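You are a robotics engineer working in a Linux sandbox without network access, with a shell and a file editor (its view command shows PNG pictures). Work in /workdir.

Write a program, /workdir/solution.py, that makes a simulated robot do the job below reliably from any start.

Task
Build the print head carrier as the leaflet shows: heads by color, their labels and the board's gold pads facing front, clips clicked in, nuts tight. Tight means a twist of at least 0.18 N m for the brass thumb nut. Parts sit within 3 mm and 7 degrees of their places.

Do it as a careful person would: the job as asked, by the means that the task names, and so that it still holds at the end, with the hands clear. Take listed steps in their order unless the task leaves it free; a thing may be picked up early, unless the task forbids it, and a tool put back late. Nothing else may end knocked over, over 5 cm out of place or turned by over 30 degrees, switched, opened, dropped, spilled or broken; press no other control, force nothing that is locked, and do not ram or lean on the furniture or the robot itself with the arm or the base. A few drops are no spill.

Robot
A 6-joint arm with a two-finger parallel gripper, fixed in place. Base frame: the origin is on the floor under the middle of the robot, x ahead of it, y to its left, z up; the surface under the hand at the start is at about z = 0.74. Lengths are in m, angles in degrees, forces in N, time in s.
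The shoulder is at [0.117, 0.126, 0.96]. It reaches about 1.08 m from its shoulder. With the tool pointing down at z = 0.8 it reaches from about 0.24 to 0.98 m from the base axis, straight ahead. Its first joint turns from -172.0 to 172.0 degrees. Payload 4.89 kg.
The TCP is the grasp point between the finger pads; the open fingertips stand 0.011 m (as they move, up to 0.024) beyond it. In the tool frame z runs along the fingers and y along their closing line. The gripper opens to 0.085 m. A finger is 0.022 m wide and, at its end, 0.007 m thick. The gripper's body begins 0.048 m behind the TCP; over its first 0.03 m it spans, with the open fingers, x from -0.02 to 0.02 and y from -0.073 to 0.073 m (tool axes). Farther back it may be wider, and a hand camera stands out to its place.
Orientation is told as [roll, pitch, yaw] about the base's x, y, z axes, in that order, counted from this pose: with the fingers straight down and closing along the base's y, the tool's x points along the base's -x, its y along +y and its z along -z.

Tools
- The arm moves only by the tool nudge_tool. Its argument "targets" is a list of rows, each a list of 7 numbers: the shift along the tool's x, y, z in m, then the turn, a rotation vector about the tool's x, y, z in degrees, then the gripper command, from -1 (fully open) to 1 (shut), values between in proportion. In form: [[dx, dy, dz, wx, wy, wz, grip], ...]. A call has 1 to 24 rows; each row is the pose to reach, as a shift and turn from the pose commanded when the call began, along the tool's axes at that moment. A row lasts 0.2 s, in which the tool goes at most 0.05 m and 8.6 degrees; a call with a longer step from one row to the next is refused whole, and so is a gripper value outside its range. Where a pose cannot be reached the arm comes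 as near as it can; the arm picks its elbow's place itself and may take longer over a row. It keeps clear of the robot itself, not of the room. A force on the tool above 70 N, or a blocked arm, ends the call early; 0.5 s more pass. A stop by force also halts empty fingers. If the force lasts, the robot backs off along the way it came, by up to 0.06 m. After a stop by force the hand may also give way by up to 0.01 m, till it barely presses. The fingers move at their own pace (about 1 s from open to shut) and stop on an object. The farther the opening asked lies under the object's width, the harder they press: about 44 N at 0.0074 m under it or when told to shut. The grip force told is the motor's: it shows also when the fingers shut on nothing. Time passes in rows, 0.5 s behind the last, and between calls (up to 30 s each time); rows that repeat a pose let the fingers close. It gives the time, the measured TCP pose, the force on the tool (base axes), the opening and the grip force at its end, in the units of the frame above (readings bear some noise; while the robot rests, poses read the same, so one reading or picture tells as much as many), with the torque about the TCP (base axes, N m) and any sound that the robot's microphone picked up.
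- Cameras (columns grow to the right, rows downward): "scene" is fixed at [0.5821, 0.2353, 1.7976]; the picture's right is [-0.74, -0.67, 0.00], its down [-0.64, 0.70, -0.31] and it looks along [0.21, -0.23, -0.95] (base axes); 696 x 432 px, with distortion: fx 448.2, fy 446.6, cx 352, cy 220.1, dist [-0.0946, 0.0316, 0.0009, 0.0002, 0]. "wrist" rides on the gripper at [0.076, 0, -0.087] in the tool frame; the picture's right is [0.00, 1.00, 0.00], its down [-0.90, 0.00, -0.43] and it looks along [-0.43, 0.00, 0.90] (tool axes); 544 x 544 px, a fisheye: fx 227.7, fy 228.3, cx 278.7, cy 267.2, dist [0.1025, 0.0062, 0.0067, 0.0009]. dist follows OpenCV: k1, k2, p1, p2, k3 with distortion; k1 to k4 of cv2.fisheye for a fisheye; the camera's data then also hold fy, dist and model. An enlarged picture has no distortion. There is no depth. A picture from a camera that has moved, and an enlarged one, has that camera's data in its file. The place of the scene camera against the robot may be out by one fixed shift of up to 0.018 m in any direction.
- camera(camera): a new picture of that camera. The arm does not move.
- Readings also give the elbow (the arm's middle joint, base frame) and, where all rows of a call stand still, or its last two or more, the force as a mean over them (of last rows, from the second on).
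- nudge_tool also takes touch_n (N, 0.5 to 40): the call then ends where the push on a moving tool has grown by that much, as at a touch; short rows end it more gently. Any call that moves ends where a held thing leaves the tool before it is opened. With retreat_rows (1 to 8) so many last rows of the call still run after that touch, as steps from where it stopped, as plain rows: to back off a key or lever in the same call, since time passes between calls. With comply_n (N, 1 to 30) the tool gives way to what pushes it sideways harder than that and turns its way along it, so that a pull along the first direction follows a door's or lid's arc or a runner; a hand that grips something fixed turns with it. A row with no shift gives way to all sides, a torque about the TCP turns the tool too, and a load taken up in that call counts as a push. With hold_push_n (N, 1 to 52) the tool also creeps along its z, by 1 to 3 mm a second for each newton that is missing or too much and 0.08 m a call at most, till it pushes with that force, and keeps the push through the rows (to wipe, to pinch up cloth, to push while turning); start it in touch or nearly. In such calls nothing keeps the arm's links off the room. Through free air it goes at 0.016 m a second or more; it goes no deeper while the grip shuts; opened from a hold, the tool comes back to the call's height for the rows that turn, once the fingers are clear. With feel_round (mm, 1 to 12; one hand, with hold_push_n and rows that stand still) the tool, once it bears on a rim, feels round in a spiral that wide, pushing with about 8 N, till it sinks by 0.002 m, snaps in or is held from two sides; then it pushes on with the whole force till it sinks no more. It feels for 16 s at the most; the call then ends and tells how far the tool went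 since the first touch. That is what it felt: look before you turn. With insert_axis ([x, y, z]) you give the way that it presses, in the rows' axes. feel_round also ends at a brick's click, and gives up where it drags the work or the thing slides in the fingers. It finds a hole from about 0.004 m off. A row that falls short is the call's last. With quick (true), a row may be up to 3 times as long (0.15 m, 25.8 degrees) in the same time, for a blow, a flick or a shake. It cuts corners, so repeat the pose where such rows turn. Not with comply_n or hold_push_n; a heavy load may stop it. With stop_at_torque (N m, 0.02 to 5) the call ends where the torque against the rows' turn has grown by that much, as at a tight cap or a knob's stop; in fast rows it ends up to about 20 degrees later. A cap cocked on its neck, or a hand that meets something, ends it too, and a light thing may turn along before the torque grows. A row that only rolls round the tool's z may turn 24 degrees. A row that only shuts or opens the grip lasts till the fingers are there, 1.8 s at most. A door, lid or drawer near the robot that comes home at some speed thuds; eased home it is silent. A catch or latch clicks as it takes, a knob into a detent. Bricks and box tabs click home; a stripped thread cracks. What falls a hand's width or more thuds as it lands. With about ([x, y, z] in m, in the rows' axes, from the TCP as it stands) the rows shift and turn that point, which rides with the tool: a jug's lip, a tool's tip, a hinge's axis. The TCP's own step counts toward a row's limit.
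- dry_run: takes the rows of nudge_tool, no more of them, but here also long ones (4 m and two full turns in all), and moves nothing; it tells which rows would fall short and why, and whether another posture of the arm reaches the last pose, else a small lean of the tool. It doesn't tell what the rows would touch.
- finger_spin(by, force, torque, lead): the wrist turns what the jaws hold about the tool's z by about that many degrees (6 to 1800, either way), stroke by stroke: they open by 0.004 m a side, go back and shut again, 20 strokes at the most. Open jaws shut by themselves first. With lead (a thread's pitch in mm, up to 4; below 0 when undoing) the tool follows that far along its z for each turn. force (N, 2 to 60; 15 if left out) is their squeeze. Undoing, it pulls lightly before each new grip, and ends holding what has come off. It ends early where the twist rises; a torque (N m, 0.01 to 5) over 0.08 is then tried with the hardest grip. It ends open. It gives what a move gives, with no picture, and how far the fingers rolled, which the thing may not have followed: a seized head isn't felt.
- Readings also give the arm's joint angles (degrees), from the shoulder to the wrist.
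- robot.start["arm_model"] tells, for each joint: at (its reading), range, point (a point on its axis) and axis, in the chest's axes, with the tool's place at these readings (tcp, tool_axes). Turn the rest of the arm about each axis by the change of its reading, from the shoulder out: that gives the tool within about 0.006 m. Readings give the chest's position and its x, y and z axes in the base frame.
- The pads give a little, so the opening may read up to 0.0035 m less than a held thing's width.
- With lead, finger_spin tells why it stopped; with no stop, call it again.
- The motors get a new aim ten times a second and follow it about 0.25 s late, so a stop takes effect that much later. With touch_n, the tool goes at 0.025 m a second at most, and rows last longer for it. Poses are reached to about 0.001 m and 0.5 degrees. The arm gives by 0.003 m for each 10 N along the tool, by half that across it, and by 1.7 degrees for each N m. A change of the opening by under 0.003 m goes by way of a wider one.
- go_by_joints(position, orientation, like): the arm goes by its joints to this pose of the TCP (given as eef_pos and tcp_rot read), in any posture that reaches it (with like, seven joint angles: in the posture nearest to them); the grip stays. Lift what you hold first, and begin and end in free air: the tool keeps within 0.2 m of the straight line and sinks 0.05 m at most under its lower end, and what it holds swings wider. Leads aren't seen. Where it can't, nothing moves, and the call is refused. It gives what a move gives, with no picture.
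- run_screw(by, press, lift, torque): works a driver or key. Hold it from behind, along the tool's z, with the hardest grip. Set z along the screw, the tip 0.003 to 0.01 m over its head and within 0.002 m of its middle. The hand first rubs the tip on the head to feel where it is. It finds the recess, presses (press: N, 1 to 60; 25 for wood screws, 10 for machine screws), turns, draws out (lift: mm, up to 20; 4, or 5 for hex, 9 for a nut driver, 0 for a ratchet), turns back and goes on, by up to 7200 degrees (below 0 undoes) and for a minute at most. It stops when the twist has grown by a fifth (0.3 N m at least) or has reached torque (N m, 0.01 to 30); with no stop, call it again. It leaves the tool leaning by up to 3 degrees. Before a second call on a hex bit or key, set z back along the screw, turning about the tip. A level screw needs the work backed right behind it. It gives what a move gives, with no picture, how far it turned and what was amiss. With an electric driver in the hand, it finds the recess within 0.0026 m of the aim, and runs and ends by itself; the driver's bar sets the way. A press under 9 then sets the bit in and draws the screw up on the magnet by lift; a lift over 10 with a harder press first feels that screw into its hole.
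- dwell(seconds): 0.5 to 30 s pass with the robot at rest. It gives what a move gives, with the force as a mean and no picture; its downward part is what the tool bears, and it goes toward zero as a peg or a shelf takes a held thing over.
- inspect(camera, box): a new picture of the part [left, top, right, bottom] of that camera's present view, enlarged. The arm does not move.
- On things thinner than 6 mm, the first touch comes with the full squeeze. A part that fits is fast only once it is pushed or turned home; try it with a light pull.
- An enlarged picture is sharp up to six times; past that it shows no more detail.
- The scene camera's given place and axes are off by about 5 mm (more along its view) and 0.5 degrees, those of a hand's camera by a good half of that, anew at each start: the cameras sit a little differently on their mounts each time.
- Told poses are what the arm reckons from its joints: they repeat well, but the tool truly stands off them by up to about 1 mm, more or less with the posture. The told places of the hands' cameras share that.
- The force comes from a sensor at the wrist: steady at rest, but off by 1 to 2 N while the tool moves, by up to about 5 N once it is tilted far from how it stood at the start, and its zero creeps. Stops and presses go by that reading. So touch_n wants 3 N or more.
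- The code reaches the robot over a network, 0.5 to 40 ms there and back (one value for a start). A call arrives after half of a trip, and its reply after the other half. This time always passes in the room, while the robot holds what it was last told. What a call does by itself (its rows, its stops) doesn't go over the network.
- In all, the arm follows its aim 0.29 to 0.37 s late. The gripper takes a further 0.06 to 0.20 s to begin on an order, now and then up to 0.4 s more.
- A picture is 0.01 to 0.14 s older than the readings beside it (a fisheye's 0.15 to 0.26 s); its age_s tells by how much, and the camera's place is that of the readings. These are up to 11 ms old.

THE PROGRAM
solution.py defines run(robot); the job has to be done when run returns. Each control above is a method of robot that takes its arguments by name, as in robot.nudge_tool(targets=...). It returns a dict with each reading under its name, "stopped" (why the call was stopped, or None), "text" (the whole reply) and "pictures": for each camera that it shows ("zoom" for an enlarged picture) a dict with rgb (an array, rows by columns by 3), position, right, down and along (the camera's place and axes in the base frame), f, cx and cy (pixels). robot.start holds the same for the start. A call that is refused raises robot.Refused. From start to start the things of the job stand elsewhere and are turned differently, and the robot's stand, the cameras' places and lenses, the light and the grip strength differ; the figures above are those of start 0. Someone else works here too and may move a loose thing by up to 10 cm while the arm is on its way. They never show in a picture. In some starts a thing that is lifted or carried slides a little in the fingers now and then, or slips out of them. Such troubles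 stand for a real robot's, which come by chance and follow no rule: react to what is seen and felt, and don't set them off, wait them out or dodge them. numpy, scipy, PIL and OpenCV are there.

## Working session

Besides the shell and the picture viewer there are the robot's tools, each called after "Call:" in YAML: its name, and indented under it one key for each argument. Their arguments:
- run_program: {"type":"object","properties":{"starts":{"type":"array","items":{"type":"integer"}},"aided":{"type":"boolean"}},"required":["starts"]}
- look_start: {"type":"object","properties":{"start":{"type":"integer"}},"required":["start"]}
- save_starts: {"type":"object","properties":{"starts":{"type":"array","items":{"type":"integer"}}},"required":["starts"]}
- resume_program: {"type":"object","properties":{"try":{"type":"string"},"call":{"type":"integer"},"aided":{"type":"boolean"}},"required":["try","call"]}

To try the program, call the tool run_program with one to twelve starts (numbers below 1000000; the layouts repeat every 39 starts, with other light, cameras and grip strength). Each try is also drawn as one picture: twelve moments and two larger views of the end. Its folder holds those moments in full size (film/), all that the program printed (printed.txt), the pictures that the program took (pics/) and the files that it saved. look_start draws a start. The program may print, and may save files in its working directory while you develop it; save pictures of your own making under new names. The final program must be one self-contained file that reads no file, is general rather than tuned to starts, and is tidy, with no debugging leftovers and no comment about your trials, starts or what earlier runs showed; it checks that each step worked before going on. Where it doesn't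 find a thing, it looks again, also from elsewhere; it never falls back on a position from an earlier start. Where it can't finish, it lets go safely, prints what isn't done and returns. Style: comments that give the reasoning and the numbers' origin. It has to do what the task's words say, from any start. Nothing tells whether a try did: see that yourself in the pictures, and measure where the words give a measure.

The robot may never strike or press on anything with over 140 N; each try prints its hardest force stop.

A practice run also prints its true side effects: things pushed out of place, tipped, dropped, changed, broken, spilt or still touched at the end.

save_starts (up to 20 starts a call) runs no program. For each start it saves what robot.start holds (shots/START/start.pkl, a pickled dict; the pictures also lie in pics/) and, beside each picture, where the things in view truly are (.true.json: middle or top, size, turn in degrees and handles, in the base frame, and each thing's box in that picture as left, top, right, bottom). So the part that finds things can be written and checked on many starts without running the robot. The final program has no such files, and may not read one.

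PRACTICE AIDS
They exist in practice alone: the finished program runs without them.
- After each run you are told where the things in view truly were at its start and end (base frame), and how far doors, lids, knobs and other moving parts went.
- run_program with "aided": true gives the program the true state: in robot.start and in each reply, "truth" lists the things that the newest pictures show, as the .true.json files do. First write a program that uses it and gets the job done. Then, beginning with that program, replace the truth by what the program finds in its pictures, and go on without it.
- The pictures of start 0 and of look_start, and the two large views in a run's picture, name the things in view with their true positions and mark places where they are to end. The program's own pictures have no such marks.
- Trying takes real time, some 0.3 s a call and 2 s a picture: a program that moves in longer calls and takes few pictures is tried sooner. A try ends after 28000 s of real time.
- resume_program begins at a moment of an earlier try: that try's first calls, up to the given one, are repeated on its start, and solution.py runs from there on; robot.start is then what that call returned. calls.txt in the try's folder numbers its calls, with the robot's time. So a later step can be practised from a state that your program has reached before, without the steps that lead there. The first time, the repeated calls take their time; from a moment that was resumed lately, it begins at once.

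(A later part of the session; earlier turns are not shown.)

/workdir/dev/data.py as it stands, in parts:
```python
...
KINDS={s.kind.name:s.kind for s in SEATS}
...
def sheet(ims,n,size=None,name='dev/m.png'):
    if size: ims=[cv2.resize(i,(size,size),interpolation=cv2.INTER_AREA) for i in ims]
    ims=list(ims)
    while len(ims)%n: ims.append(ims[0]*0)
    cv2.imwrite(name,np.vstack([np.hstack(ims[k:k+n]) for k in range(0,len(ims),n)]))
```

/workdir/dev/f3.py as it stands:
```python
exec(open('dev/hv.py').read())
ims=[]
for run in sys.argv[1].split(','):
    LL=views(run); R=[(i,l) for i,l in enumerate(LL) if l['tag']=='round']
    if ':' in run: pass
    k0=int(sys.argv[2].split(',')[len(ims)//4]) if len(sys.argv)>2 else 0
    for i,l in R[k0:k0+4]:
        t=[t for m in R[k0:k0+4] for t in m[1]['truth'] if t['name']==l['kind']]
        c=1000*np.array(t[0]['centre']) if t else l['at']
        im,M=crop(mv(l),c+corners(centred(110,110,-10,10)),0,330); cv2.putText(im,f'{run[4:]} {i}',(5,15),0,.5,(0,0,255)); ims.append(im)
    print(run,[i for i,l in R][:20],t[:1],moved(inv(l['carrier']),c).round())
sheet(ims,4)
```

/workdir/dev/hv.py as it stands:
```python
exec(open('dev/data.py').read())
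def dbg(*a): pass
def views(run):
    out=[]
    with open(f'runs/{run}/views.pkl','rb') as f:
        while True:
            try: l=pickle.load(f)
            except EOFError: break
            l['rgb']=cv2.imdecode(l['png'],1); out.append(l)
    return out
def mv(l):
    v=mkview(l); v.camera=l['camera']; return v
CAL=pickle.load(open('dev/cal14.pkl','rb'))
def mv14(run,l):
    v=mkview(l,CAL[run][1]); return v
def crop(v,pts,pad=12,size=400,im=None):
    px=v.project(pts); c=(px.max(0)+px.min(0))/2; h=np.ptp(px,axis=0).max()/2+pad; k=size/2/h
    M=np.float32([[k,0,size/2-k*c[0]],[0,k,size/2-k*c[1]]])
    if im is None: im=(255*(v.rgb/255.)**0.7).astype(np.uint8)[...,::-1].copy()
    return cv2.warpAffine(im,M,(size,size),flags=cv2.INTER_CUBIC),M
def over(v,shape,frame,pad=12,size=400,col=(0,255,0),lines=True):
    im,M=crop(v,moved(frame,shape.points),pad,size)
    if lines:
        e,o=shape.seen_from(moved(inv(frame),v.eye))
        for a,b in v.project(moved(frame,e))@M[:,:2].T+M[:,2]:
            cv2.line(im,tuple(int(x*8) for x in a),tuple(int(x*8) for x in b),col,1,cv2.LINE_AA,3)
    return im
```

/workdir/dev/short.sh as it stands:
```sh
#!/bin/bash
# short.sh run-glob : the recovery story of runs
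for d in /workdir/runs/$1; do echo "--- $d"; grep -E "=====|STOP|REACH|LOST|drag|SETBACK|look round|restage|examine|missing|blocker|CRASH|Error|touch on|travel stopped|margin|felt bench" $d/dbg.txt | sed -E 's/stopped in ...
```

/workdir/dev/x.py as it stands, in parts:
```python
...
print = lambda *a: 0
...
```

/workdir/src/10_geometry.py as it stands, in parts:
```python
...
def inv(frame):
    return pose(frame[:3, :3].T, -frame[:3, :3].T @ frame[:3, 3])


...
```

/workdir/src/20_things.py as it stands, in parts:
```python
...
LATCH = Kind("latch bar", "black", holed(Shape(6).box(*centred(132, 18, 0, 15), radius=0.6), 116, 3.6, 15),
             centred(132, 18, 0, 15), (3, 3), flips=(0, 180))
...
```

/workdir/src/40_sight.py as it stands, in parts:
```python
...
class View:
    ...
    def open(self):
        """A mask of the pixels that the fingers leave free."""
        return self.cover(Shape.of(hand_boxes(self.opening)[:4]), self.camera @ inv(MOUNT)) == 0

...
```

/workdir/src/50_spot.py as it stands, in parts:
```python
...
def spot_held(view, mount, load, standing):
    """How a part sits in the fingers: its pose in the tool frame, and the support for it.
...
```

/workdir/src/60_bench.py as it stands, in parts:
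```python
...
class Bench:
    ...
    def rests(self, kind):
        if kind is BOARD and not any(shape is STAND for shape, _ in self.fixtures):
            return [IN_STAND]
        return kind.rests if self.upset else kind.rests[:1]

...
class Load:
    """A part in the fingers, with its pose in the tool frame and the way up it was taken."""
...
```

Call:
run_program:
  starts: [117,124,120,128,121,123,118,119,90,91,93,94]
  aided: true

```text
start 117: the program ran to its end; ended at 405 s after 170 calls; force stops 0; side effects: none; picture: runs/032_start117/film.png
truly, at the start (base frame, m): rod bearing middle [0.614, 0.068, 0.75], turned 133.0 degrees; rod bearing middle [0.722, -0.026, 0.75], turned -28.0 degrees; oil felt middle [0.852, 0.18, 0.75], turned 103.0 degrees; bearing cover middle [0.907, 0.35, 0.749], turned 169.0 degrees; contact board middle [0.929, 0.22, 0.769], turned -107.0 degrees; brass thumb nut middle [0.739, 0.305, 0.748], turned -83.0 degrees; brass thumb nut middle [0.766, 0.204, 0.748], turned -76.0 degrees; encoder fork middle [1.027, -0.016, 0.753], turned 119.0 degrees; line sensor middle [0.969, -0.096, 0.754], turned -160.0 degrees; cable clamp middle [0.626, -0.335, 0.752], turned -62.0 degrees; belt anchor middle [0.849, -0.241, 0.751], turned 118.0 degrees; black print head middle [0.667, -0.139, 0.772], turned -155.0 degrees; cyan print head middle [0.858, -0.29, 0.772], turned -91.0 degrees; magenta print head middle [0.682, -0.303, 0.772], turned -90.0 degrees; yellow print head middle [0.892, -0.398, 0.772], turned -126.0 degrees; latch bar middle [0.976, -0.196, 0.747], turned -141.0 degrees
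truly, at the end (base frame, m): rod bearing middle [0.614, 0.068, 0.75], turned 133.0 degrees; rod bearing middle [0.722, -0.026, 0.75], turned -28.0 degrees; oil felt middle [0.852, 0.18, 0.75], turned 103.0 degrees; bearing cover middle [0.907, 0.35, 0.749], turned 169.0 degrees; contact board middle [0.929, 0.22, 0.769], turned -107.0 degrees; brass thumb nut middle [0.739, 0.305, 0.748], turned -83.0 degrees; brass thumb nut middle [0.766, 0.204, 0.748], turned -76.0 degrees; encoder fork middle [1.027, -0.016, 0.753], turned 119.0 degrees; line sensor middle [0.969, -0.096, 0.754], turned -160.0 degrees; cable clamp middle [0.626, -0.335, 0.752], turned -62.0 degrees; belt anchor middle [0.849, -0.241, 0.751], turned 118.0 degrees; black print head middle [0.667, -0.139, 0.772], turned -155.0 degrees; cyan print head middle [0.858, -0.29, 0.772], turned -91.0 degrees; magenta print head middle [0.682, -0.303, 0.772], turned -90.0 degrees; yellow print head middle [0.892, -0.398, 0.772], turned -126.0 degrees; latch bar middle [0.825, -0.035, 0.836], turned -90.0 degrees

start 124: the program ran to its end; ended at 165 s after 75 calls; force stops 0; side effects: none; picture: runs/032_start124/film.png
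truly, at the start (base frame, m): rod bearing middle [0.726, 0.364, 0.75], turned -157.0 degrees; rod bearing middle [0.829, 0.11, 0.75], turned -39.0 degrees; oil felt middle [0.585, 0.252, 0.75], turned -139.0 degrees; bearing cover middle [0.681, 0.421, 0.749], turned -1.0 degrees; contact board middle [0.821, 0.408, 0.769], turned -111.0 degrees; brass thumb nut middle [0.739, 0.509, 0.748], turned -101.0 degrees; brass thumb nut middle [0.559, 0.487, 0.748], turned 87.0 degrees; encoder fork middle [0.858, 0.181, 0.753], turned 45.0 degrees; line sensor middle [0.494, -0.18, 0.754], turned 151.0 degrees; cable clamp middle [0.884, -0.109, 0.752], turned 129.0 degrees; belt anchor middle [0.718, 0.012, 0.751], turned -77.0 degrees; black print head middle [0.608, -0.008, 0.772], turned -135.0 degrees; cyan print head middle [0.532, -0.009, 0.772], turned -57.0 degrees; magenta print head middle [0.58, -0.129, 0.772], turned -79.0 degrees; yellow print head middle [0.743, -0.163, 0.772], turned 60.0 degrees; latch bar middle [0.722, -0.054, 0.747], turned -22.0 degrees
truly, at the end (base frame, m): rod bearing middle [0.726, 0.364, 0.75], turned -157.0 degrees; rod bearing middle [0.829, 0.11, 0.75], turned -39.0 degrees; oil felt middle [0.585, 0.252, 0.75], turned -139.0 degrees; bearing cover middle [0.681, 0.421, 0.749], turned -1.0 degrees; contact board middle [0.821, 0.408, 0.769], turned -111.0 degrees; brass thumb nut middle [0.739, 0.509, 0.748], turned -101.0 degrees; brass thumb nut middle [0.559, 0.487, 0.748], turned 87.0 degrees; encoder fork middle [0.858, 0.181, 0.753], turned 45.0 degrees; line sensor middle [0.494, -0.18, 0.754], turned 151.0 degrees; cable clamp middle [0.884, -0.109, 0.752], turned 129.0 degrees; belt anchor middle [0.718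, 0.012, 0.751], turned -77.0 degrees; black print head middle [0.608, -0.008, 0.772], turned -135.0 degrees; cyan print head middle [0.532, -0.009, 0.772], turned -57.0 degrees; magenta print head middle [0.58, -0.129, 0.772], turned -79.0 degrees; yellow print head middle [0.743, -0.163, 0.772], turned 60.0 degrees; latch bar middle [0.675, 0.165, 0.836], turned 90.0 degrees

start 120: the program ran to its end; ended at 1260 s after 431 calls; force stops 0; side effects: none; picture: runs/032_start120/film.png
truly, at the start (base frame, m): rod bearing middle [0.839, 0.35, 0.75], turned -31.0 degrees; rod bearing middle [0.919, 0.428, 0.75], turned -66.0 degrees; oil felt middle [0.702, 0.088, 0.75], turned -159.0 degrees; bearing cover middle [0.642, 0.231, 0.749], turned -93.0 degrees; contact board middle [0.839, 0.229, 0.769], turned -91.0 degrees; brass thumb nut middle [0.698, 0.365, 0.748], turned -88.0 degrees; brass thumb nut middle [0.773, 0.247, 0.748], turned 150.0 degrees; encoder fork middle [0.751, 0.163, 0.753], turned -121.0 degrees; line sensor middle [0.733, -0.128, 0.754], turned 156.0 degrees; cable clamp middle [0.808, -0.385, 0.752], turned 99.0 degrees; belt anchor middle [0.894, -0.266, 0.751], turned -160.0 degrees; black print head middle [0.644, -0.06, 0.772], turned -108.0 degrees; cyan print head middle [0.678, -0.117, 0.772], turned -80.0 degrees; magenta print head middle [0.74, -0.185, 0.772], turned -99.0 degrees; yellow print head middle [0.711, -0.286, 0.772], turned -82.0 degrees; latch bar middle [0.953, -0.016, 0.747], turned 105.0 degrees
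truly, at the end (base frame, m): rod bearing middle [0.839, 0.35, 0.75], turned -31.0 degrees; rod bearing middle [0.919, 0.428, 0.75], turned -66.0 degrees; oil felt middle [0.702, 0.088, 0.75], turned -159.0 degrees; bearing cover middle [0.834, 0.015, 0.793], turned 90.0 degrees; contact board middle [0.839, 0.229, 0.769], turned -91.0 degrees; brass thumb nut middle [0.698, 0.365, 0.748], turned -88.0 degrees; brass thumb nut middle [0.773, 0.247, 0.748], turned 150.0 degrees; encoder fork middle [0.801, 0.101, 0.778], turned 90.0 degrees; line sensor middle [0.757, 0.101, 0.778], turned -90.0 degrees; cable clamp middle [0.795, -0.071, 0.776], turned -90.0 degrees; belt anchor middle [0.873, 0.015, 0.775], turned -90.0 degrees; black print head middle [0.644, -0.06, 0.772], turned -108.0 degrees; cyan print head middle [0.678, -0.117, 0.772], turned -80.0 degrees; magenta print head middle [0.739, -0.186, 0.772], turned -97.0 degrees; yellow print head middle [0.711, -0.286, 0.772], turned -82.0 degrees; latch bar middle [0.953, -0.016, 0.747], turned 105.0 degrees

start 128: the program ran to its end; ended at 1787 s after 444 calls; force stops 0; side effects: none; picture: runs/032_start128/film.png
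truly, at the start (base frame, m): rod bearing middle [0.618, 0.243, 0.75], turned 17.0 degrees; rod bearing middle [0.802, 0.26, 0.75], turned -172.0 degrees; oil felt middle [0.629, 0.496, 0.75], turned 71.0 degrees; bearing cover middle [0.575, 0.161, 0.749], turned 170.0 degrees; contact board middle [0.714, 0.354, 0.769], turned -70.0 degrees; brass thumb nut middle [0.596, 0.364, 0.748], turned -103.0 degrees; brass thumb nut middle [0.81, 0.327, 0.748], turned 65.0 degrees; encoder fork middle [0.646, -0.233, 0.753], turned 44.0 degrees; line sensor middle [0.867, -0.234, 0.754], turned 164.0 degrees; cable clamp middle [0.829, -0.218, 0.752], turned 10.0 degrees; belt anchor middle [0.966, -0.139, 0.751], turned 136.0 degrees; black print head middle [0.625, 0.066, 0.772], turned -91.0 degrees; cyan print head middle [0.655, -0.079, 0.772], turned 51.0 degrees; magenta print head middle [0.786, -0.071, 0.772], turned 62.0 degrees; yellow print head middle [0.744, -0.126, 0.772], turned -69.0 degrees; latch bar middle [0.86, -0.38, 0.747], turned -49.0 degrees
truly, at the end (base frame, m): rod bearing middle [0.618, 0.243, 0.75], turned 17.0 degrees; rod bearing middle [0.802, 0.26, 0.75], turned -172.0 degrees; oil felt middle [0.629, 0.496, 0.75], turned 71.0 degrees; bearing cover middle [0.784, 0.114, 0.793], turned -90.0 degrees; contact board middle [0.714, 0.354, 0.769], turned -70.0 degrees; brass thumb nut middle [0.596, 0.364, 0.748], turned -103.0 degrees; brass thumb nut middle [0.81, 0.327, 0.748], turned 65.0 degrees; encoder fork middle [0.743, 0.181, 0.778], turned 90.0 degrees; line sensor middle [0.707, 0.201, 0.778], turned 90.0 degrees; cable clamp middle [0.745, 0.029, 0.776], turned 90.0 degrees; belt anchor middle [0.966, -0.139, 0.751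], turned 136.0 degrees; black print head middle [0.625, 0.066, 0.772], turned -91.0 degrees; cyan print head middle [0.655, -0.079, 0.772], turned 51.0 degrees; magenta print head middle [0.786, -0.071, 0.772], turned 62.0 degrees; yellow print head middle [0.744, -0.126, 0.772], turned -69.0 degrees; latch bar middle [0.86, -0.38, 0.747], turned -49.0 degrees

start 121: the program ran to its end; ended at 297 s after 111 calls; force stops 0; side effects: none; picture: runs/032_start121/film.png
truly, at the start (base frame, m): rod bearing middle [0.625, 0.493, 0.75], turned 110.0 degrees; rod bearing middle [0.741, 0.302, 0.75], turned 127.0 degrees; oil felt middle [0.8, 0.332, 0.75], turned 13.0 degrees; bearing cover middle [0.613, 0.237, 0.749], turned 73.0 degrees; contact board middle [0.909, 0.304, 0.769], turned -75.0 degrees; brass thumb nut middle [0.842, 0.346, 0.748], turned -76.0 degrees; brass thumb nut middle [0.756, 0.486, 0.748], turned -115.0 degrees; encoder fork middle [0.577, 0.079, 0.753], turned -71.0 degrees; line sensor middle [0.813, -0.044, 0.754], turned -15.0 degrees; cable clamp middle [0.699, -0.335, 0.752], turned -93.0 degrees; belt anchor middle [0.952, -0.068, 0.751], turned 134.0 degrees; black print head middle [0.64, 0.036, 0.772], turned -110.0 degrees; cyan print head middle [0.832, -0.099, 0.772], turned -69.0 degrees; magenta print head middle [0.661, -0.166, 0.772], turned -84.0 degrees; yellow print head middle [0.818, -0.23, 0.772], turned 61.0 degrees; latch bar middle [1.023, -0.238, 0.747], turned -162.0 degrees
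truly, at the end (base frame, m): rod bearing middle [0.625, 0.493, 0.75], turned 110.0 degrees; rod bearing middle [0.741, 0.302, 0.75], turned 127.0 degrees; oil felt middle [0.8, 0.332, 0.75], turned 13.0 degrees; bearing cover middle [0.833, 0.114, 0.793], turned -90.0 degrees; contact board middle [0.802, 0.115, 0.787], turned -90.0 degrees; brass thumb nut middle [0.842, 0.346, 0.748], turned -76.0 degrees; brass thumb nut middle [0.756, 0.486, 0.748], turned -115.0 degrees; encoder fork middle [0.577, 0.079, 0.753], turned -71.0 degrees; line sensor middle [0.813, -0.044, 0.754], turned -15.0 degrees; cable clamp middle [0.699, -0.335, 0.752], turned -93.0 degrees; belt anchor middle [0.952, -0.068, 0.751], turned 134.0 degrees; black print head middle [0.64, 0.036, 0.772], turned -110.0 degrees; cyan print head middle [0.832, -0.099, 0.772], turned -69.0 degrees; magenta print head middle [0.661, -0.166, 0.772], turned -84.0 degrees; yellow print head middle [0.818, -0.23, 0.772], turned 61.0 degrees; latch bar middle [1.023, -0.238, 0.747], turned -162.0 degrees

start 123: the program ran to its end; ended at 567 s after 222 calls; force stops 0; side effects: none; picture: runs/032_start123/film.png
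truly, at the start (base frame, m): rod bearing middle [0.759, -0.077, 0.75], turned -151.0 degrees; rod bearing middle [0.911, 0.415, 0.75], turned -4.0 degrees; oil felt middle [0.579, 0.144, 0.75], turned -8.0 degrees; bearing cover middle [0.749, 0.29, 0.749], turned 98.0 degrees; contact board middle [0.905, 0.287, 0.769], turned -84.0 degrees; brass thumb nut middle [0.667, 0.432, 0.748], turned -104.0 degrees; brass thumb nut middle [0.754, 0.423, 0.748], turned -60.0 degrees; encoder fork middle [0.935, -0.298, 0.753], turned -150.0 degrees; line sensor middle [0.718, -0.286, 0.754], turned 143.0 degrees; cable clamp middle [0.539, 0.064, 0.752], turned -150.0 degrees; belt anchor middle [0.509, -0.11, 0.751], turned -160.0 degrees; black print head middle [0.775, -0.152, 0.772], turned -92.0 degrees; cyan print head middle [0.679, -0.157, 0.772], turned -85.0 degrees; magenta print head middle [0.792, -0.232, 0.772], turned -74.0 degrees; yellow print head middle [0.694, -0.219, 0.772], turned 156.0 degrees; latch bar middle [0.712, -0.37, 0.747], turned -51.0 degrees
truly, at the end (base frame, m): rod bearing middle [0.759, -0.077, 0.75], turned -151.0 degrees; rod bearing middle [0.911, 0.415, 0.75], turned -4.0 degrees; oil felt middle [0.579, 0.144, 0.75], turned -8.0 degrees; bearing cover middle [0.783, 0.065, 0.793], turned -90.0 degrees; contact board middle [0.751, 0.064, 0.787], turned -90.0 degrees; brass thumb nut middle [0.667, 0.432, 0.748], turned -104.0 degrees; brass thumb nut middle [0.754, 0.423, 0.748], turned -60.0 degrees; encoder fork middle [0.935, -0.298, 0.753], turned -150.0 degrees; line sensor middle [0.718, -0.286, 0.754], turned 143.0 degrees; cable clamp middle [0.539, 0.064, 0.752], turned -150.0 degrees; belt anchor middle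 [0.509, -0.11, 0.751], turned -160.0 degrees; black print head middle [0.725, 0.101, 0.796], turned -90.0 degrees; cyan print head middle [0.725, 0.077, 0.796], turned -90.0 degrees; magenta print head middle [0.792, -0.232, 0.772], turned -74.0 degrees; yellow print head middle [0.694, -0.219, 0.772], turned 156.0 degrees; latch bar middle [0.712, -0.37, 0.747], turned -51.0 degrees

start 118: the program ran to its end; ended at 709 s after 265 calls; force stops 0; side effects: none; picture: runs/032_start118/film.png
truly, at the start (base frame, m): rod bearing middle [0.661, 0.113, 0.75], turned -130.0 degrees; rod bearing middle [0.617, 0.119, 0.75], turned -171.0 degrees; oil felt middle [0.782, 0.528, 0.75], turned -118.0 degrees; bearing cover middle [0.635, 0.314, 0.749], turned -161.0 degrees; contact board middle [0.833, 0.337, 0.769], turned -66.0 degrees; brass thumb nut middle [0.732, 0.408, 0.748], turned -81.0 degrees; brass thumb nut middle [0.891, 0.512, 0.748], turned -118.0 degrees; encoder fork middle [0.968, -0.228, 0.753], turned -107.0 degrees; line sensor middle [0.703, 0.09, 0.754], turned 135.0 degrees; cable clamp middle [0.57, 0.103, 0.752], turned -173.0 degrees; belt anchor middle [0.716, -0.302, 0.751], turned 60.0 degrees; black print head middle [0.849, -0.107, 0.772], turned -66.0 degrees; cyan print head middle [0.701, -0.076, 0.772], turned 99.0 degrees; magenta print head middle [0.799, -0.167, 0.772], turned -132.0 degrees; yellow print head middle [0.676, -0.192, 0.772], turned -131.0 degrees; latch bar middle [0.882, -0.049, 0.747], turned -174.0 degrees
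truly, at the end (base frame, m): rod bearing middle [0.833, 0.143, 0.774], turned 90.0 degrees; rod bearing middle [0.833, 0.087, 0.774], turned 90.0 degrees; oil felt middle [0.833, 0.115, 0.774], turned 89.0 degrees; bearing cover middle [0.833, 0.114, 0.793], turned 90.0 degrees; contact board middle [0.833, 0.337, 0.769], turned -66.0 degrees; brass thumb nut middle [0.732, 0.408, 0.748], turned -81.0 degrees; brass thumb nut middle [0.891, 0.512, 0.748], turned -118.0 degrees; encoder fork middle [0.968, -0.228, 0.753], turned -107.0 degrees; line sensor middle [0.703, 0.09, 0.754], turned 135.0 degrees; cable clamp middle [0.57, 0.103, 0.752], turned -173.0 degrees; belt anchor middle [0.716, -0.302, 0.751], turned 60.0 degrees; black print head middle [0.849, -0.107, 0.772], turned -66.0 degrees; cyan print head middle [0.701, -0.076, 0.772], turned 99.0 degrees; magenta print head middle [0.799, -0.167, 0.772], turned -132.0 degrees; yellow print head middle [0.676, -0.192, 0.772], turned -131.0 degrees; latch bar middle [0.882, -0.049, 0.747], turned -174.0 degrees

start 119: the program ran to its end; ended at 534 s after 211 calls; force stops 0; side effects: none; picture: runs/032_start119/film.png
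truly, at the start (base frame, m): rod bearing middle [0.959, -0.084, 0.75], turned -17.0 degrees; rod bearing middle [0.97, 0.304, 0.75], turned 44.0 degrees; oil felt middle [0.936, 0.368, 0.75], turned -120.0 degrees; bearing cover middle [0.589, 0.345, 0.749], turned 113.0 degrees; contact board middle [0.852, 0.283, 0.769], turned -90.0 degrees; brass thumb nut middle [0.85, 0.401, 0.748], turned -53.0 degrees; brass thumb nut middle [0.788, 0.433, 0.748], turned -74.0 degrees; encoder fork middle [0.677, -0.076, 0.753], turned -139.0 degrees; line sensor middle [0.751, -0.367, 0.754], turned 105.0 degrees; cable clamp middle [0.916, -0.075, 0.752], turned 118.0 degrees; belt anchor middle [0.607, -0.164, 0.751], turned 140.0 degrees; black print head middle [0.738, -0.103, 0.772], turned -80.0 degrees; cyan print head middle [0.769, -0.197, 0.772], turned -68.0 degrees; magenta print head middle [0.849, -0.129, 0.772], turned 96.0 degrees; yellow print head middle [0.749, -0.259, 0.772], turned -88.0 degrees; latch bar middle [0.634, 0.124, 0.747], turned -152.0 degrees
truly, at the end (base frame, m): rod bearing middle [0.959, -0.084, 0.75], turned -17.0 degrees; rod bearing middle [0.97, 0.304, 0.75], turned 44.0 degrees; oil felt middle [0.936, 0.368, 0.75], turned -120.0 degrees; bearing cover middle [0.833, 0.065, 0.793], turned 90.0 degrees; contact board middle [0.852, 0.283, 0.769], turned -90.0 degrees; brass thumb nut middle [0.85, 0.401, 0.748], turned -53.0 degrees; brass thumb nut middle [0.788, 0.433, 0.748], turned -74.0 degrees; encoder fork middle [0.677, -0.076, 0.753], turned -139.0 degrees; line sensor middle [0.751, -0.367, 0.754], turned 105.0 degrees; cable clamp middle [0.916, -0.075, 0.752], turned 118.0 degrees; belt anchor middle [0.607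, -0.164, 0.751], turned 140.0 degrees; black print head middle [0.738, -0.103, 0.772], turned -80.0 degrees; cyan print head middle [0.769, -0.197, 0.772], turned -68.0 degrees; magenta print head middle [0.849, -0.129, 0.772], turned 96.0 degrees; yellow print head middle [0.749, -0.259, 0.772], turned -88.0 degrees; latch bar middle [0.775, 0.065, 0.836], turned 90.0 degrees

start 90: the program ran to its end; ended at 1149 s after 393 calls; force stops 0; side effects: none; picture: runs/032_start90/film.png
truly, at the start (base frame, m): rod bearing middle [0.641, 0.359, 0.75], turned -118.0 degrees; rod bearing middle [0.692, 0.241, 0.75], turned -154.0 degrees; oil felt middle [0.968, 0.044, 0.75], turned -115.0 degrees; bearing cover middle [0.808, 0.287, 0.749], turned -102.0 degrees; contact board middle [0.954, 0.234, 0.769], turned -55.0 degrees; brass thumb nut middle [0.69, 0.443, 0.748], turned 155.0 degrees; brass thumb nut middle [0.734, 0.35, 0.748], turned -80.0 degrees; encoder fork middle [0.831, -0.163, 0.753], turned -79.0 degrees; line sensor middle [0.785, -0.24, 0.754], turned 138.0 degrees; cable clamp middle [0.96, -0.045, 0.752], turned -101.0 degrees; belt anchor middle [0.865, -0.109, 0.751], turned -154.0 degrees; black print head middle [0.778, -0.117, 0.772], turned 29.0 degrees; cyan print head middle [0.613, -0.11, 0.772], turned 30.0 degrees; magenta print head middle [0.665, -0.178, 0.772], turned -66.0 degrees; yellow print head middle [0.755, -0.298, 0.772], turned -105.0 degrees; latch bar middle [0.885, -0.35, 0.747], turned 131.0 degrees
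truly, at the end (base frame, m): rod bearing middle [0.833, 0.036, 0.774], turned 90.0 degrees; rod bearing middle [0.833, 0.093, 0.774], turned 90.0 degrees; bearing cover middle [0.834, 0.064, 0.793], turned 90.0 degrees; contact board middle [0.802, 0.065, 0.787], turned -90.0 degrees; brass thumb nut middle [0.833, 0.011, 0.798], turned -23.0 degrees; brass thumb nut middle [0.833, 0.119, 0.798], turned 25.0 degrees; encoder fork middle [0.801, 0.151, 0.778], turned -90.0 degrees; line sensor middle [0.757, 0.151, 0.778], turned 0.0 degrees; cable clamp middle [0.795, -0.021, 0.776], turned 90.0 degrees; belt anchor middle [0.873, 0.065, 0.775], turned 90.0 degrees; black print head middle [0.775, 0.101, 0.796], turned -90.0 degrees; cyan print head middle [0.775, 0.077, 0.796], turned -90.0 degrees; magenta print head middle [0.775, 0.053, 0.796], turned -90.0 degrees; yellow print head middle [0.775, 0.029, 0.796], turned -90.0 degrees; latch bar middle [0.775, 0.065, 0.836], turned -90.0 degrees

start 91: the program ran to its end; ended at 1137 s after 406 calls; force stops 0; side effects: none; picture: runs/032_start91/film.png
truly, at the start (base frame, m): rod bearing middle [0.737, 0.172, 0.75], turned -164.0 degrees; rod bearing middle [0.93, 0.424, 0.75], turned 31.0 degrees; oil felt middle [0.717, 0.53, 0.75], turned 128.0 degrees; bearing cover middle [0.744, 0.364, 0.749], turned 80.0 degrees; contact board middle [0.836, 0.359, 0.769], turned -68.0 degrees; brass thumb nut middle [0.712, 0.473, 0.748], turned -117.0 degrees; brass thumb nut middle [0.77, 0.509, 0.748], turned -73.0 degrees; encoder fork middle [0.765, -0.089, 0.753], turned -111.0 degrees; line sensor middle [0.718, -0.232, 0.754], turned -74.0 degrees; cable clamp middle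 [0.815, -0.061, 0.752], turned -15.0 degrees; belt anchor middle [0.603, -0.084, 0.751], turned -114.0 degrees; black print head middle [0.87, -0.077, 0.772], turned 91.0 degrees; cyan print head middle [0.71, -0.113, 0.772], turned -110.0 degrees; magenta print head middle [0.683, -0.159, 0.772], turned -85.0 degrees; yellow print head middle [0.863, -0.201, 0.772], turned -105.0 degrees; latch bar middle [0.968, -0.094, 0.747], turned 41.0 degrees
truly, at the end (base frame, m): bearing cover middle [0.884, 0.114, 0.793], turned -90.0 degrees; contact board middle [0.852, 0.115, 0.787], turned -90.0 degrees; brass thumb nut middle [0.883, 0.169, 0.798], turned -163.0 degrees; brass thumb nut middle [0.883, 0.061, 0.798], turned 11.0 degrees; encoder fork middle [0.851, 0.201, 0.778], turned -90.0 degrees; line sensor middle [0.807, 0.201, 0.778], turned -90.0 degrees; cable clamp middle [0.845, 0.029, 0.776], turned -90.0 degrees; belt anchor middle [0.923, 0.115, 0.775], turned 90.0 degrees; black print head middle [0.825, 0.151, 0.796], turned -90.0 degrees; cyan print head middle [0.825, 0.127, 0.796], turned -90.0 degrees; magenta print head middle [0.825, 0.103, 0.796], turned -90.0 degrees; yellow print head middle [0.825, 0.079, 0.796], turned -90.0 degrees; latch bar middle [0.825, 0.115, 0.836], turned -90.0 degrees; slotted block middle [0.836, 0.359, 0.749], turned -68.0 degrees

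start 93: the program ran to its end; ended at 1459 s after 539 calls; force stops 0; side effects: none; picture: runs/032_start93/film.png
truly, at the start (base frame, m): rod bearing middle [0.69, 0.045, 0.75], turned 18.0 degrees; rod bearing middle [0.727, 0.385, 0.75], turned 58.0 degrees; oil felt middle [0.71, 0.121, 0.75], turned 3.0 degrees; bearing cover middle [1.022, 0.063, 0.749], turned -102.0 degrees; contact board middle [1.02, 0.322, 0.769], turned -77.0 degrees; brass thumb nut middle [0.856, 0.329, 0.748], turned -177.0 degrees; brass thumb nut middle [0.818, 0.399, 0.748], turned -75.0 degrees; encoder fork middle [0.846, 0.26, 0.753], turned 70.0 degrees; line sensor middle [0.987, -0.086, 0.754], turned -104.0 degrees; cable clamp middle [0.841, -0.229, 0.752], turned -77.0 degrees; belt anchor middle [1.045, -0.124, 0.751], turned -98.0 degrees; black print head middle [0.89, -0.095, 0.772], turned 60.0 degrees; cyan print head middle [0.749, -0.125, 0.772], turned -113.0 degrees; magenta print head middle [0.676, -0.202, 0.772], turned -132.0 degrees; yellow print head middle [0.741, -0.275, 0.772], turned -78.0 degrees; latch bar middle [0.885, -0.385, 0.747], turned 144.0 degrees
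truly, at the end (base frame, m): rod bearing middle [0.883, 0.093, 0.774], turned -90.0 degrees; rod bearing middle [0.883, 0.037, 0.774], turned -91.0 degrees; oil felt middle [0.883, 0.065, 0.774], turned -90.0 degrees; bearing cover middle [0.884, 0.064, 0.793], turned 90.0 degrees; contact board middle [0.851, 0.065, 0.787], turned -90.0 degrees; brass thumb nut middle [0.883, 0.011, 0.798], turned -129.0 degrees; brass thumb nut middle [0.883, 0.119, 0.798], turned 37.0 degrees; encoder fork middle [0.851, 0.151, 0.778], turned 90.0 degrees; line sensor middle [0.807, 0.151, 0.778], turned -90.0 degrees; cable clamp middle [0.845, -0.021, 0.776], turned 90.0 degrees; belt anchor middle [0.923, 0.065, 0.775], turned -90.0 degrees; black print head middle [0.825, 0.101, 0.796], turned -90.0 degrees; cyan print head middle [0.825, 0.077, 0.796], turned -90.0 degrees; magenta print head middle [0.825, 0.053, 0.796], turned -90.0 degrees; yellow print head middle [0.825, 0.029, 0.796], turned -89.0 degrees; latch bar middle [0.825, 0.065, 0.836], turned 90.0 degrees

start 94: the program ran to its end; ended at 1347 s after 511 calls; force stops 0; side effects: none; picture: runs/032_start94/film.png
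truly, at the start (base frame, m): rod bearing middle [0.866, 0.291, 0.75], turned -170.0 degrees; rod bearing middle [0.993, 0.184, 0.75], turned 51.0 degrees; oil felt middle [0.738, 0.132, 0.75], turned 75.0 degrees; bearing cover middle [0.719, 0.441, 0.749], turned -98.0 degrees; contact board middle [1.004, 0.263, 0.769], turned -80.0 degrees; brass thumb nut middle [0.847, 0.528, 0.748], turned -159.0 degrees; brass thumb nut middle [0.824, 0.419, 0.748], turned -84.0 degrees; encoder fork middle [0.8, -0.196, 0.753], turned -141.0 degrees; line sensor middle [0.727, -0.08, 0.754], turned 142.0 degrees; cable clamp middle [0.739, -0.025, 0.752], turned 161.0 degrees; belt anchor middle [0.609, -0.223, 0.751], turned -124.0 degrees; black print head middle [0.668, 0.05, 0.772], turned 177.0 degrees; cyan print head middle [0.778, -0.072, 0.772], turned -97.0 degrees; magenta print head middle [0.811, -0.122, 0.772], turned -120.0 degrees; yellow print head middle [0.78, -0.277, 0.772], turned -107.0 degrees; latch bar middle [1.013, 0.082, 0.747], turned -84.0 degrees
truly, at the end (base frame, m): rod bearing middle [0.883, 0.143, 0.774], turned -90.0 degrees; bearing cover middle [0.884, 0.114, 0.793], turned 90.0 degrees; contact board middle [0.852, 0.115, 0.787], turned -90.0 degrees; brass thumb nut middle [0.883, 0.061, 0.798], turned 67.0 degrees; brass thumb nut middle [0.883, 0.169, 0.798], turned 156.0 degrees; encoder fork middle [0.851, 0.201, 0.778], turned -90.0 degrees; line sensor middle [0.807, 0.201, 0.778], turned -180.0 degrees; cable clamp middle [0.845, 0.029, 0.776], turned 90.0 degrees; belt anchor middle [0.923, 0.115, 0.775], turned 90.0 degrees; black print head middle [0.825, 0.151, 0.796], turned -90.0 degrees; cyan print head middle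 [0.825, 0.127, 0.796], turned -90.0 degrees; magenta print head middle [0.825, 0.103, 0.796], turned -90.0 degrees; yellow print head middle [0.825, 0.079, 0.796], turned -90.0 degrees; latch bar middle [0.825, 0.115, 0.836], turned 90.0 degrees
```

```bash
cd /workdir; for s in 128 ; do dev/short.sh "032_start$s" 70 | tail -42; done; dev/short.sh "032_start117" 14; for s in 90 91 93 94; do echo $s; grep -E "LOST|SETBACK|STOP.*70|REACH" runs/032_start$s/dbg.txt | cut -c1-100; done
```

```text
1177 look round encoder fork 0.70 True 1 0.97 [ -0.83 -0.42 0.89 -0.44 102. ]
1205 drag [ 0. 15. 0.] [-0.11 0.01 7.56] [-1.2 -2.3 1.7]
1207 dragged [-0.41 15.01 6.66] [ 0. -2.2 1.4]
1209 SETBACK no way was found to take the encoder fork
1278 look round encoder fork 0.75 True 1 0.90 [ -0.52 -0.71 -0.25 -0.28 115. ]
1299 drag [-4.33 2.5 0. ] [ 0.29 -0.29 10.11] [-0.6 -1.6 1.8]
1300 dragged [-4.01 2.21 9.41] [ 0.2 -1.6 2.3]
1303 SETBACK no way was found to take the encoder fork
1386 look round encoder fork 0.64 True 1 0.95 [ -0.77 0.1 0.43 -3.16 106. ]
1414 drag [-3.54 3.54 0. ] [-0.06 0.09 8.64] [-1. -1.8 1.6]
1416 dragged [-3.16 3.39 8.14] [ 0.8 -1.8 3.1]
1418 SETBACK no way was found to take the encoder fork
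1484 look round encoder fork 0.73 True 1 0.90 [ -0.76 0.24 0.43 0.16 113. ]
1510 drag [-3.54 3.54 0. ] [-0.07 0.25 9.34] [-1. -1.6 1.7]
1512 dragged [-3.07 4.45 8.44] [ 0.4 -1.9 2.4]
1514 SETBACK no way was found to take the encoder fork
1595 look round encoder fork 0.67 True 1 0.91 [ -0.5 -0.06 -0.68 -0.25 112. ]
1623 drag [-3.54 3.54 0. ] [ 0.16 0.45 10.35] [-0.9 -1.4 1.1]
1624 dragged [-3.14 3.75 9.65] [ 0. -2.5 1.4]
1626 SETBACK no way was found to take the encoder fork
1712 look round encoder fork 0.63 True 1 0.91 [ -0.78 0.09 0.62 -1.46 113. ]
1740 drag [-3.54 3.54 0. ] [0.45 0.21 9.05] [-0.5 -1.6 1.5]
1741 dragged [-3.05 3.91 8.25] [ 0.4 -1.1 2.8]
1743 SETBACK no way was found to take the encoder fork
1814 look round encoder fork 0.71 True 1 0.94 [ -0.65 0.02 -0.14 0.03 109. ]
1841 drag [-3.54 3.54 0. ] [0.11 0.77 8.51] [-0.4 -1.6 1.3]
1842 dragged [-3.79 4.27 7.81] [ 0.3 -1.3 2.1]
1845 SETBACK no way was found to take the encoder fork
1925 look round encoder fork 0.69 True 1 0.94 [ -0.57 -0.13 -0.1 -2.02 108. ]
1952 drag [-3.54 3.54 0. ] [0.03 0.42 8.37] [-0.6 -2. 1.6]
1953 dragged [-2.97 3.62 7.67] [ 0.3 -1.7 2.5]
1956 SETBACK no way was found to take the encoder fork
2029 look round encoder fork 0.70 True 1 0.95 [ -0.69 -0.2 -0.26 -1.28 108. ]
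2047 drag [-3.54 3.54 0. ] [0.46 0.39 9.54] [-0.3 -1.2 1.8]
2048 dragged [-3.14 4.19 8.94] [-0.5 -1.5 2.9]
2050 SETBACK no way was found to take the encoder fork
2119 look round encoder fork 0.67 True 1 0.91 [ -0.37 0.1 -0.05 0.72 113. ]
2142 drag [-3.54 3.54 0. ] [-0.16 0.49 9.63] [-0.8 -1.4 1.3]
2143 dragged [-3.66 3.89 9.03] [-0.7 -1.7 1.1]
2145 SETBACK no way was found to take the encoder fork
2211 look round encoder fork 0.71 True 1 0.94 [ -0.74 -0.07 0.08 -1.79 109. ]
2323 SETBACK no way was found to take the encoder fork
--- /workdir/runs/032_start117
 159 ===== latch bar 45.60
 188 examine latch bar [[0.96 0 [ 0.04 0.9 0.5 179.77 0. ]]]
 189 restage 3.79 32.00 [608.7 225.83 755. ] 2 2 [-0.17 0. -0.98]
 246 examine latch bar [[0.96 0 [ -0.39 0.48 0.5 179.98 0. ]]]
 252 restage 9.63 32.00 [608.7 233.33 806. ] 2 1 [ 0.57 0. -0.82]
 287 restage 11.22 32.00 [608.7 225.83 740. ] 1 0 [ 0.71 0. -0.71]
 337 examine latch bar [[0.96 0 [ -0.77 0.36 0.5 179.88 180. ]]]
 402 SETBACK the latch bar didn't click in
 418 examine latch bar [[0.97 0 [ -0.01 1.05 0.5 -0.2 180. ]]]
 421 restage 9.63 32.00 [608.7 233.33 806. ] 2 1 [ 0.57 0. -0.82]
 459 restage 11.22 32.00 [608.7 225.83 740. ] 1 0 [ 0.71 0. -0.71]
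 498 examine latch bar [[0.97 0 [-0.8 0.58 0.5 -0.25 0. ]]]
 540  pic 31 done
90
91
 193 SETBACK the fingers missed the rod bearing
93
 620 LOST brass thumb nut [740.74 184.79 890.21] thud
 622 SETBACK the brass thumb nut slipped out of the fingers
 910 LOST belt anchor [1014.64 -119.51 890.51] 
 912 SETBACK the belt anchor slipped out of the fingers
1255 SETBACK the contact board didn't go in
94
1406 SETBACK the latch bar didn't go in
```

```bash
cd /workdir; python3 dev/f3.py 032_start128 12 | cut -c1-400; grep -B34 -A12 "board didn't go in" runs/032_start93/dbg.txt | grep -v "pic" | sed -E 's/stopped in row.*//' | cut -c1-110 | awk 'NR<9 || NR>26'; echo; grep -B42 -A12 "bar didn't go in" runs/032_start94/dbg.txt | grep -v "pic" | sed -E 's/stopped in row.*//' | cut -c1-110 | awk '!/down/ || NR%4==0'
```

```text
032_start128 [22, 23, 24, 25, 33, 34, 35, 36, 46, 47, 58, 59, 60, 61, 62, 63, 64, 65, 66, 67] [{'name': 'encoder fork', 'centre': [0.748, 0.183, 0.778], 'size': [0.016, 0.022, 0.027], 'yaw': 90.0, 'tilt': 116, 'foot_top_z': [0.764, 0.791]}] [-69. -10.  38.]
1128 in hand B [ 0.1 0.17 -0.04 -0.22 0. 0.2 ] 0.81
1136 bias [-0.34 0.31 -0.45] [-0.36 0.37 -0.18]
1136 seat [ 0.29 -0.15 -0.21] 0.71 told-aim [-0.4 0.05 0.19 0.12 -0.02 0.04]
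1144 down 0 0 off [1.08 0.2 4.13] F [ 1.1 -0.5 0.9] [-0.03 0.08 0.00] 2.40 
1148 down 0.0 -0.7 off [ 0.98 -0.6 4.43] F [ 0.3 -2.8 0.2] [-0.01 0.09 0.00] 2.40 
1152 down 0.0 0.7 off [0.76 0.58 4.43] F [ 0.3 -2.6 1. ] [-0.12 0.14 0.02] 2.40 
1155 down 0.7 0.0 off [0.54 0.18 4.34] F [ 0.7 -0.5 1. ] [-0.05 0.07 0.02] 2.40 
1159 down -0.7 0.0 off [0.86 0.38 4.43] F [-0.5 -3.1 -0.3] [-0.05 0.07 0.00] 2.40 
1238 down -1.2000000000000002 -1.2000000000000002 off [-0.44 -1.31 19.88] F [1.3 0.1 0.4] [0.04 0.05 0.00] 2.4
1241 down 0.0 -2.8 off [ 0.18 -2.41 19.87] F [1.4 0. 0.5] [0.06 0.10 0.04] 2.40 
1245 down 0.0 2.8 off [-0.28 2.96 20.3 ] F [ 1.2 -0.1 0.3] [0.08 0.11 0.03] 2.40 
1248 down 2.8 0.0 off [ 2.41 0.45 20.66] F [1.3 0.4 0.5] [0.03 0.10 0.03] 2.40 
1251 down -2.8 0.0 off [-1.95 0.27 19.67] F [0.7 0.3 0.5] [-0.01 0.08 0.00] 2.40 
1255 SETBACK the contact board didn't go in
1270 set down [ 0.22 0.02 -2.23 -0.11 0.21 0.07] [ 0.5 -0.5 0.8] 
1286 examine contact board [[0.89 0 [ -0.64 1.67 0. -179.97 0. ]]]
1286 oriented [[0 0.89 -0.21] [0 0.89 0.59]]
1286 direct 3.61 16.00
1296 gripped 2.00 2.40 29.20 [-0.14 0.15 -0.13 -0.02 -0.3 0.13] [ 0.6 -0.3 -0.4]
1297 in hand A [-0.5 0.4 -0.01 0.07 0.09 0.16] 1.00
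1306 in hand B [-0.02 0.03 0.01 -0. 0.03 0.1 ] 1.00

1277 examine latch bar [[0.95 0 [ 0.32 -0.28 0.5 -0.08 0. ]]]
1277 oriented [[0 0.95 0.00]]
1277 direct 1.52 32.00
1284 gripped 18.00 18.00 24.30 [0.12 0.26 0.35 0.1 0.2 0.02] [ 0.8 -0.7 1.3]
1286 in hand A [ 4.32 0.07 0.07 0. -0.01 -0.02] 0.93
1299 in hand B [ 0.06 -0.05 -0.01 -0. 0. -0.01] 1.00
1306 seat [ 0.36 -0.25 0.69] 0.79 told-aim [-0.09 -0.12 -0.35 0.04 -0.03 0.15]
1309 down 0 0 off [0.24 0.28 8.66] F [ 0.6 -0.4 0.9] [0.12 0.03 -0.02] 18.00 
1322 down -0.7 0.0 off [-0.71 0.21 8.66] F [ 0.7 -0.3 0.8] [0.08 0.04 -0.01] 18.00 
1336 down -1.5 0.0 off [-1.41 0.21 9.06] F [0.2 0.2 0.6] [-0.01 -0.02 0.01] 18.00 
1343 bias [ 0.4 -0.27 -0.27] [ 0.55 -0.1 -0.21]
1343 in hand B [ 0.04 -0.01 0. -0. 0.01 -0.04] 0.99
1349 seat [0.38 0.14 0.26] 0.57 told-aim [-0.09 0.04 0.04 0.01 0. 0.01]
1353 down 0 0 off [-0.26 0.57 9.19] F [ 0.6 -0.5 1.1] [0.12 0.03 -0.01] 18.00 
1365 down -0.7 0.0 off [-1.06 0.67 9.09] F [ 0.8 -0.6 0.9] [0.09 0.06 0.00] 18.00 
1379 down -1.5 0.0 off [-1.46 0.56 9.09] F [ 0.2 -0.3 0.9] [0.04 -0.02 0.01] 18.00 
1391 down -1.2000000000000002 -1.2000000000000002 off [-1.66 -1.21 9.39] F [ 0.9 -0.4 1.1] [0.05 0.06 -0.01] 1
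1404 down -2.8 0.0 off [-3.96 -0.35 7.89] F [0.8 0.2 1. ] [0.07 0.07 0.01] 18.00 
1406 SETBACK the latch bar didn't go in
1426 examine latch bar [[0.98 0 [ 0.83 -0.15 0.5 179.81 0. ]]]
1426 oriented [[0 0.98 0.00]]
1426 direct 1.52 32.00
1436 gripped 18.00 18.00 25.30 [-0.25 -0.03 -0.15 0. 0. -0.09] [0.6 0. 0.9]
1437 in hand A [ 0.19 0.04 -0.08 0.01 -0.01 -0.17] 0.99
1449 in hand B [-0.11 -0.01 0.03 -0. 0.04 0.03] 1.00
1455 seat [ 0.32 -0.09 0.31] 0.62 told-aim [-0.33 0.23 0.02 0.04 0.06 0.04]
```

View /workdir/dev/m.png

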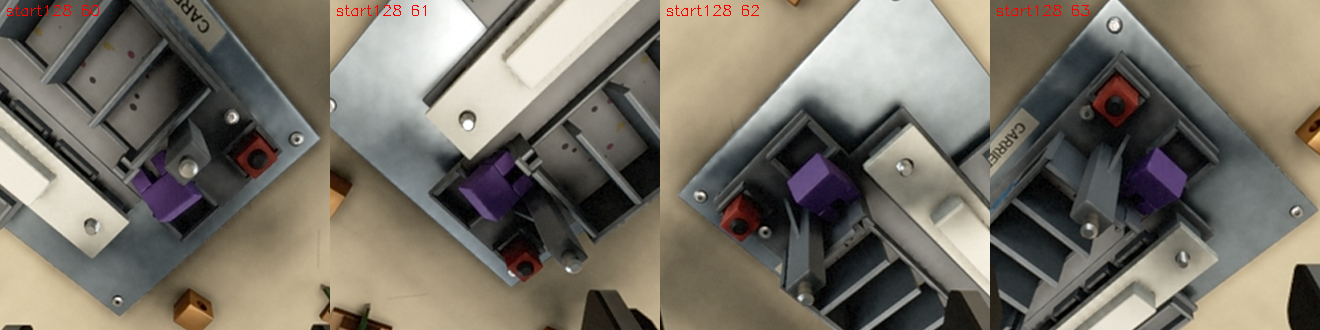

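```bash
cd /workdir; awk '/===== contact board/,/board didn.t go in/' runs/032_start93/dbg.txt | sed -E 's/stopped in row.*//' | cut -c1-120 | awk '!/down/ || NR%3==0'; cat > dev/f9.py <<'E'
exec(open('dev/hv.py').read())
ims=[]
def dbg(*a): print('  ',*[np.round(x,2) if not isinstance(x,str) else x for x in a])
for run,name in (('032_start94','latch bar'),('032_start93','contact board')):
    for i,l in [(i,l) for i,l in enumerate(views(run)) if l['tag'] in 'AB' and l['kind']==name][:3]:
        v=mv(l); k=KINDS[name]; load=Load(k,k.rests[0],l['held'],18 if k is LATCH else 2); print(run,i,l['tag'])
        held,s=spot_held(v,l['mount'],load,l['tag']=='A')
        ims.append(over(v,k.shape,v.camera@inv(l['mount'])@held,30,430))
sheet(ims,3)
E
python3 dev/f9.py
```

```text
1099 ===== contact board 959.80
1101  pic 74 look contact board
1103 examine contact board [[0.85 0 [ 0.03 0.73 0. 179.49 0. ]]]
1103 oriented [[0 0.85 -0.16] [0 0.85 0.60]]
1103 direct 25.44 16.00
1115 gripped 2.00 2.40 29.40 [ 0.11 0.85 -2.25 -0.07 -0.14 -0.26] [ 0.7 -0.3 2.5]
1116  pic 75 A
1116 in hand A [-1.73 0.6 -0.07 0.02 -0.02 -0.22] 0.94
1128  pic 76 B
1128 in hand B [ 0.1 0.17 -0.04 -0.22 0. 0.2 ] 0.81
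1136 bias [-0.34 0.31 -0.45] [-0.36 0.37 -0.18]
1136  pic 77 seat
1136 seat [ 0.29 -0.15 -0.21] 0.71 told-aim [-0.4 0.05 0.19 0.12 -0.02 0.04]
1148 down 0.0 -0.7 off [ 0.98 -0.6 4.43] F [ 0.3 -2.8 0.2] [-0.01 0.09 0.00] 2.40 
1159 down -0.7 0.0 off [0.86 0.38 4.43] F [-0.5 -3.1 -0.3] [-0.05 0.07 0.00] 2.40 
1171 down 1.5 0.0 off [0.72 0.68 4.25] F [1.2 0. 0.4] [0.08 0.15 0.04] 2.40 
1182  pic 78 B
1182 in hand B [ 1.44 -0.15 1.79 0. -0.08 -0.52] 0.73
1189  pic 79 seat
1189 seat [-0.25 -0.17 0.06] 0.88 told-aim [-0.34 0.42 -0.1 0.08 0.06 0.03]
1195 down 0 0 off [-1.06 0.82 20.09] F [1.7 1.6 1.2] [0.07 0.14 0.04] 2.40 
1205 down 0.7 0.0 off [ 0.14 0.54 20.29] F [1.4 0.6 0.6] [-0.02 0.07 0.04] 2.40 
1215 down 0.0 1.5 off [-0.15 1.62 20.08] F [1.4 0.4 0.4] [0.03 0.13 0.04] 2.40 
1227 down 1.2000000000000002 -1.2000000000000002 off [ 0.65 -0.34 20.29] F [1.4 0.8 0.8] [-0.07 0.10 0.02] 2.40 
1238 down -1.2000000000000002 -1.2000000000000002 off [-0.44 -1.31 19.88] F [1.3 0.1 0.4] [0.04 0.05 0.00] 2.40 
1248 down 2.8 0.0 off [ 2.41 0.45 20.66] F [1.3 0.4 0.5] [0.03 0.10 0.03] 2.40 
1255 SETBACK the contact board didn't go in
032_start94 93 A
   in hand A [-1.59  0.54  0.16  0.04  0.12 -0.08] 0.87
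032_start94 95 A
   in hand A [ 4.32  0.07  0.07  0.   -0.01 -0.02] 0.93
032_start94 96 B
   in hand B [ 0.06 -0.05 -0.01 -0.    0.   -0.01] 1.0
032_start93 75 A
   in hand A [-1.73  0.6  -0.07  0.02 -0.02 -0.22] 0.94
032_start93 76 B
   in hand B [ 0.1   0.17 -0.04 -0.22  0.    0.2 ] 0.81
032_start93 78 B
   in hand B [ 1.44 -0.15  1.79  0.   -0.08 -0.52] 0.73
```

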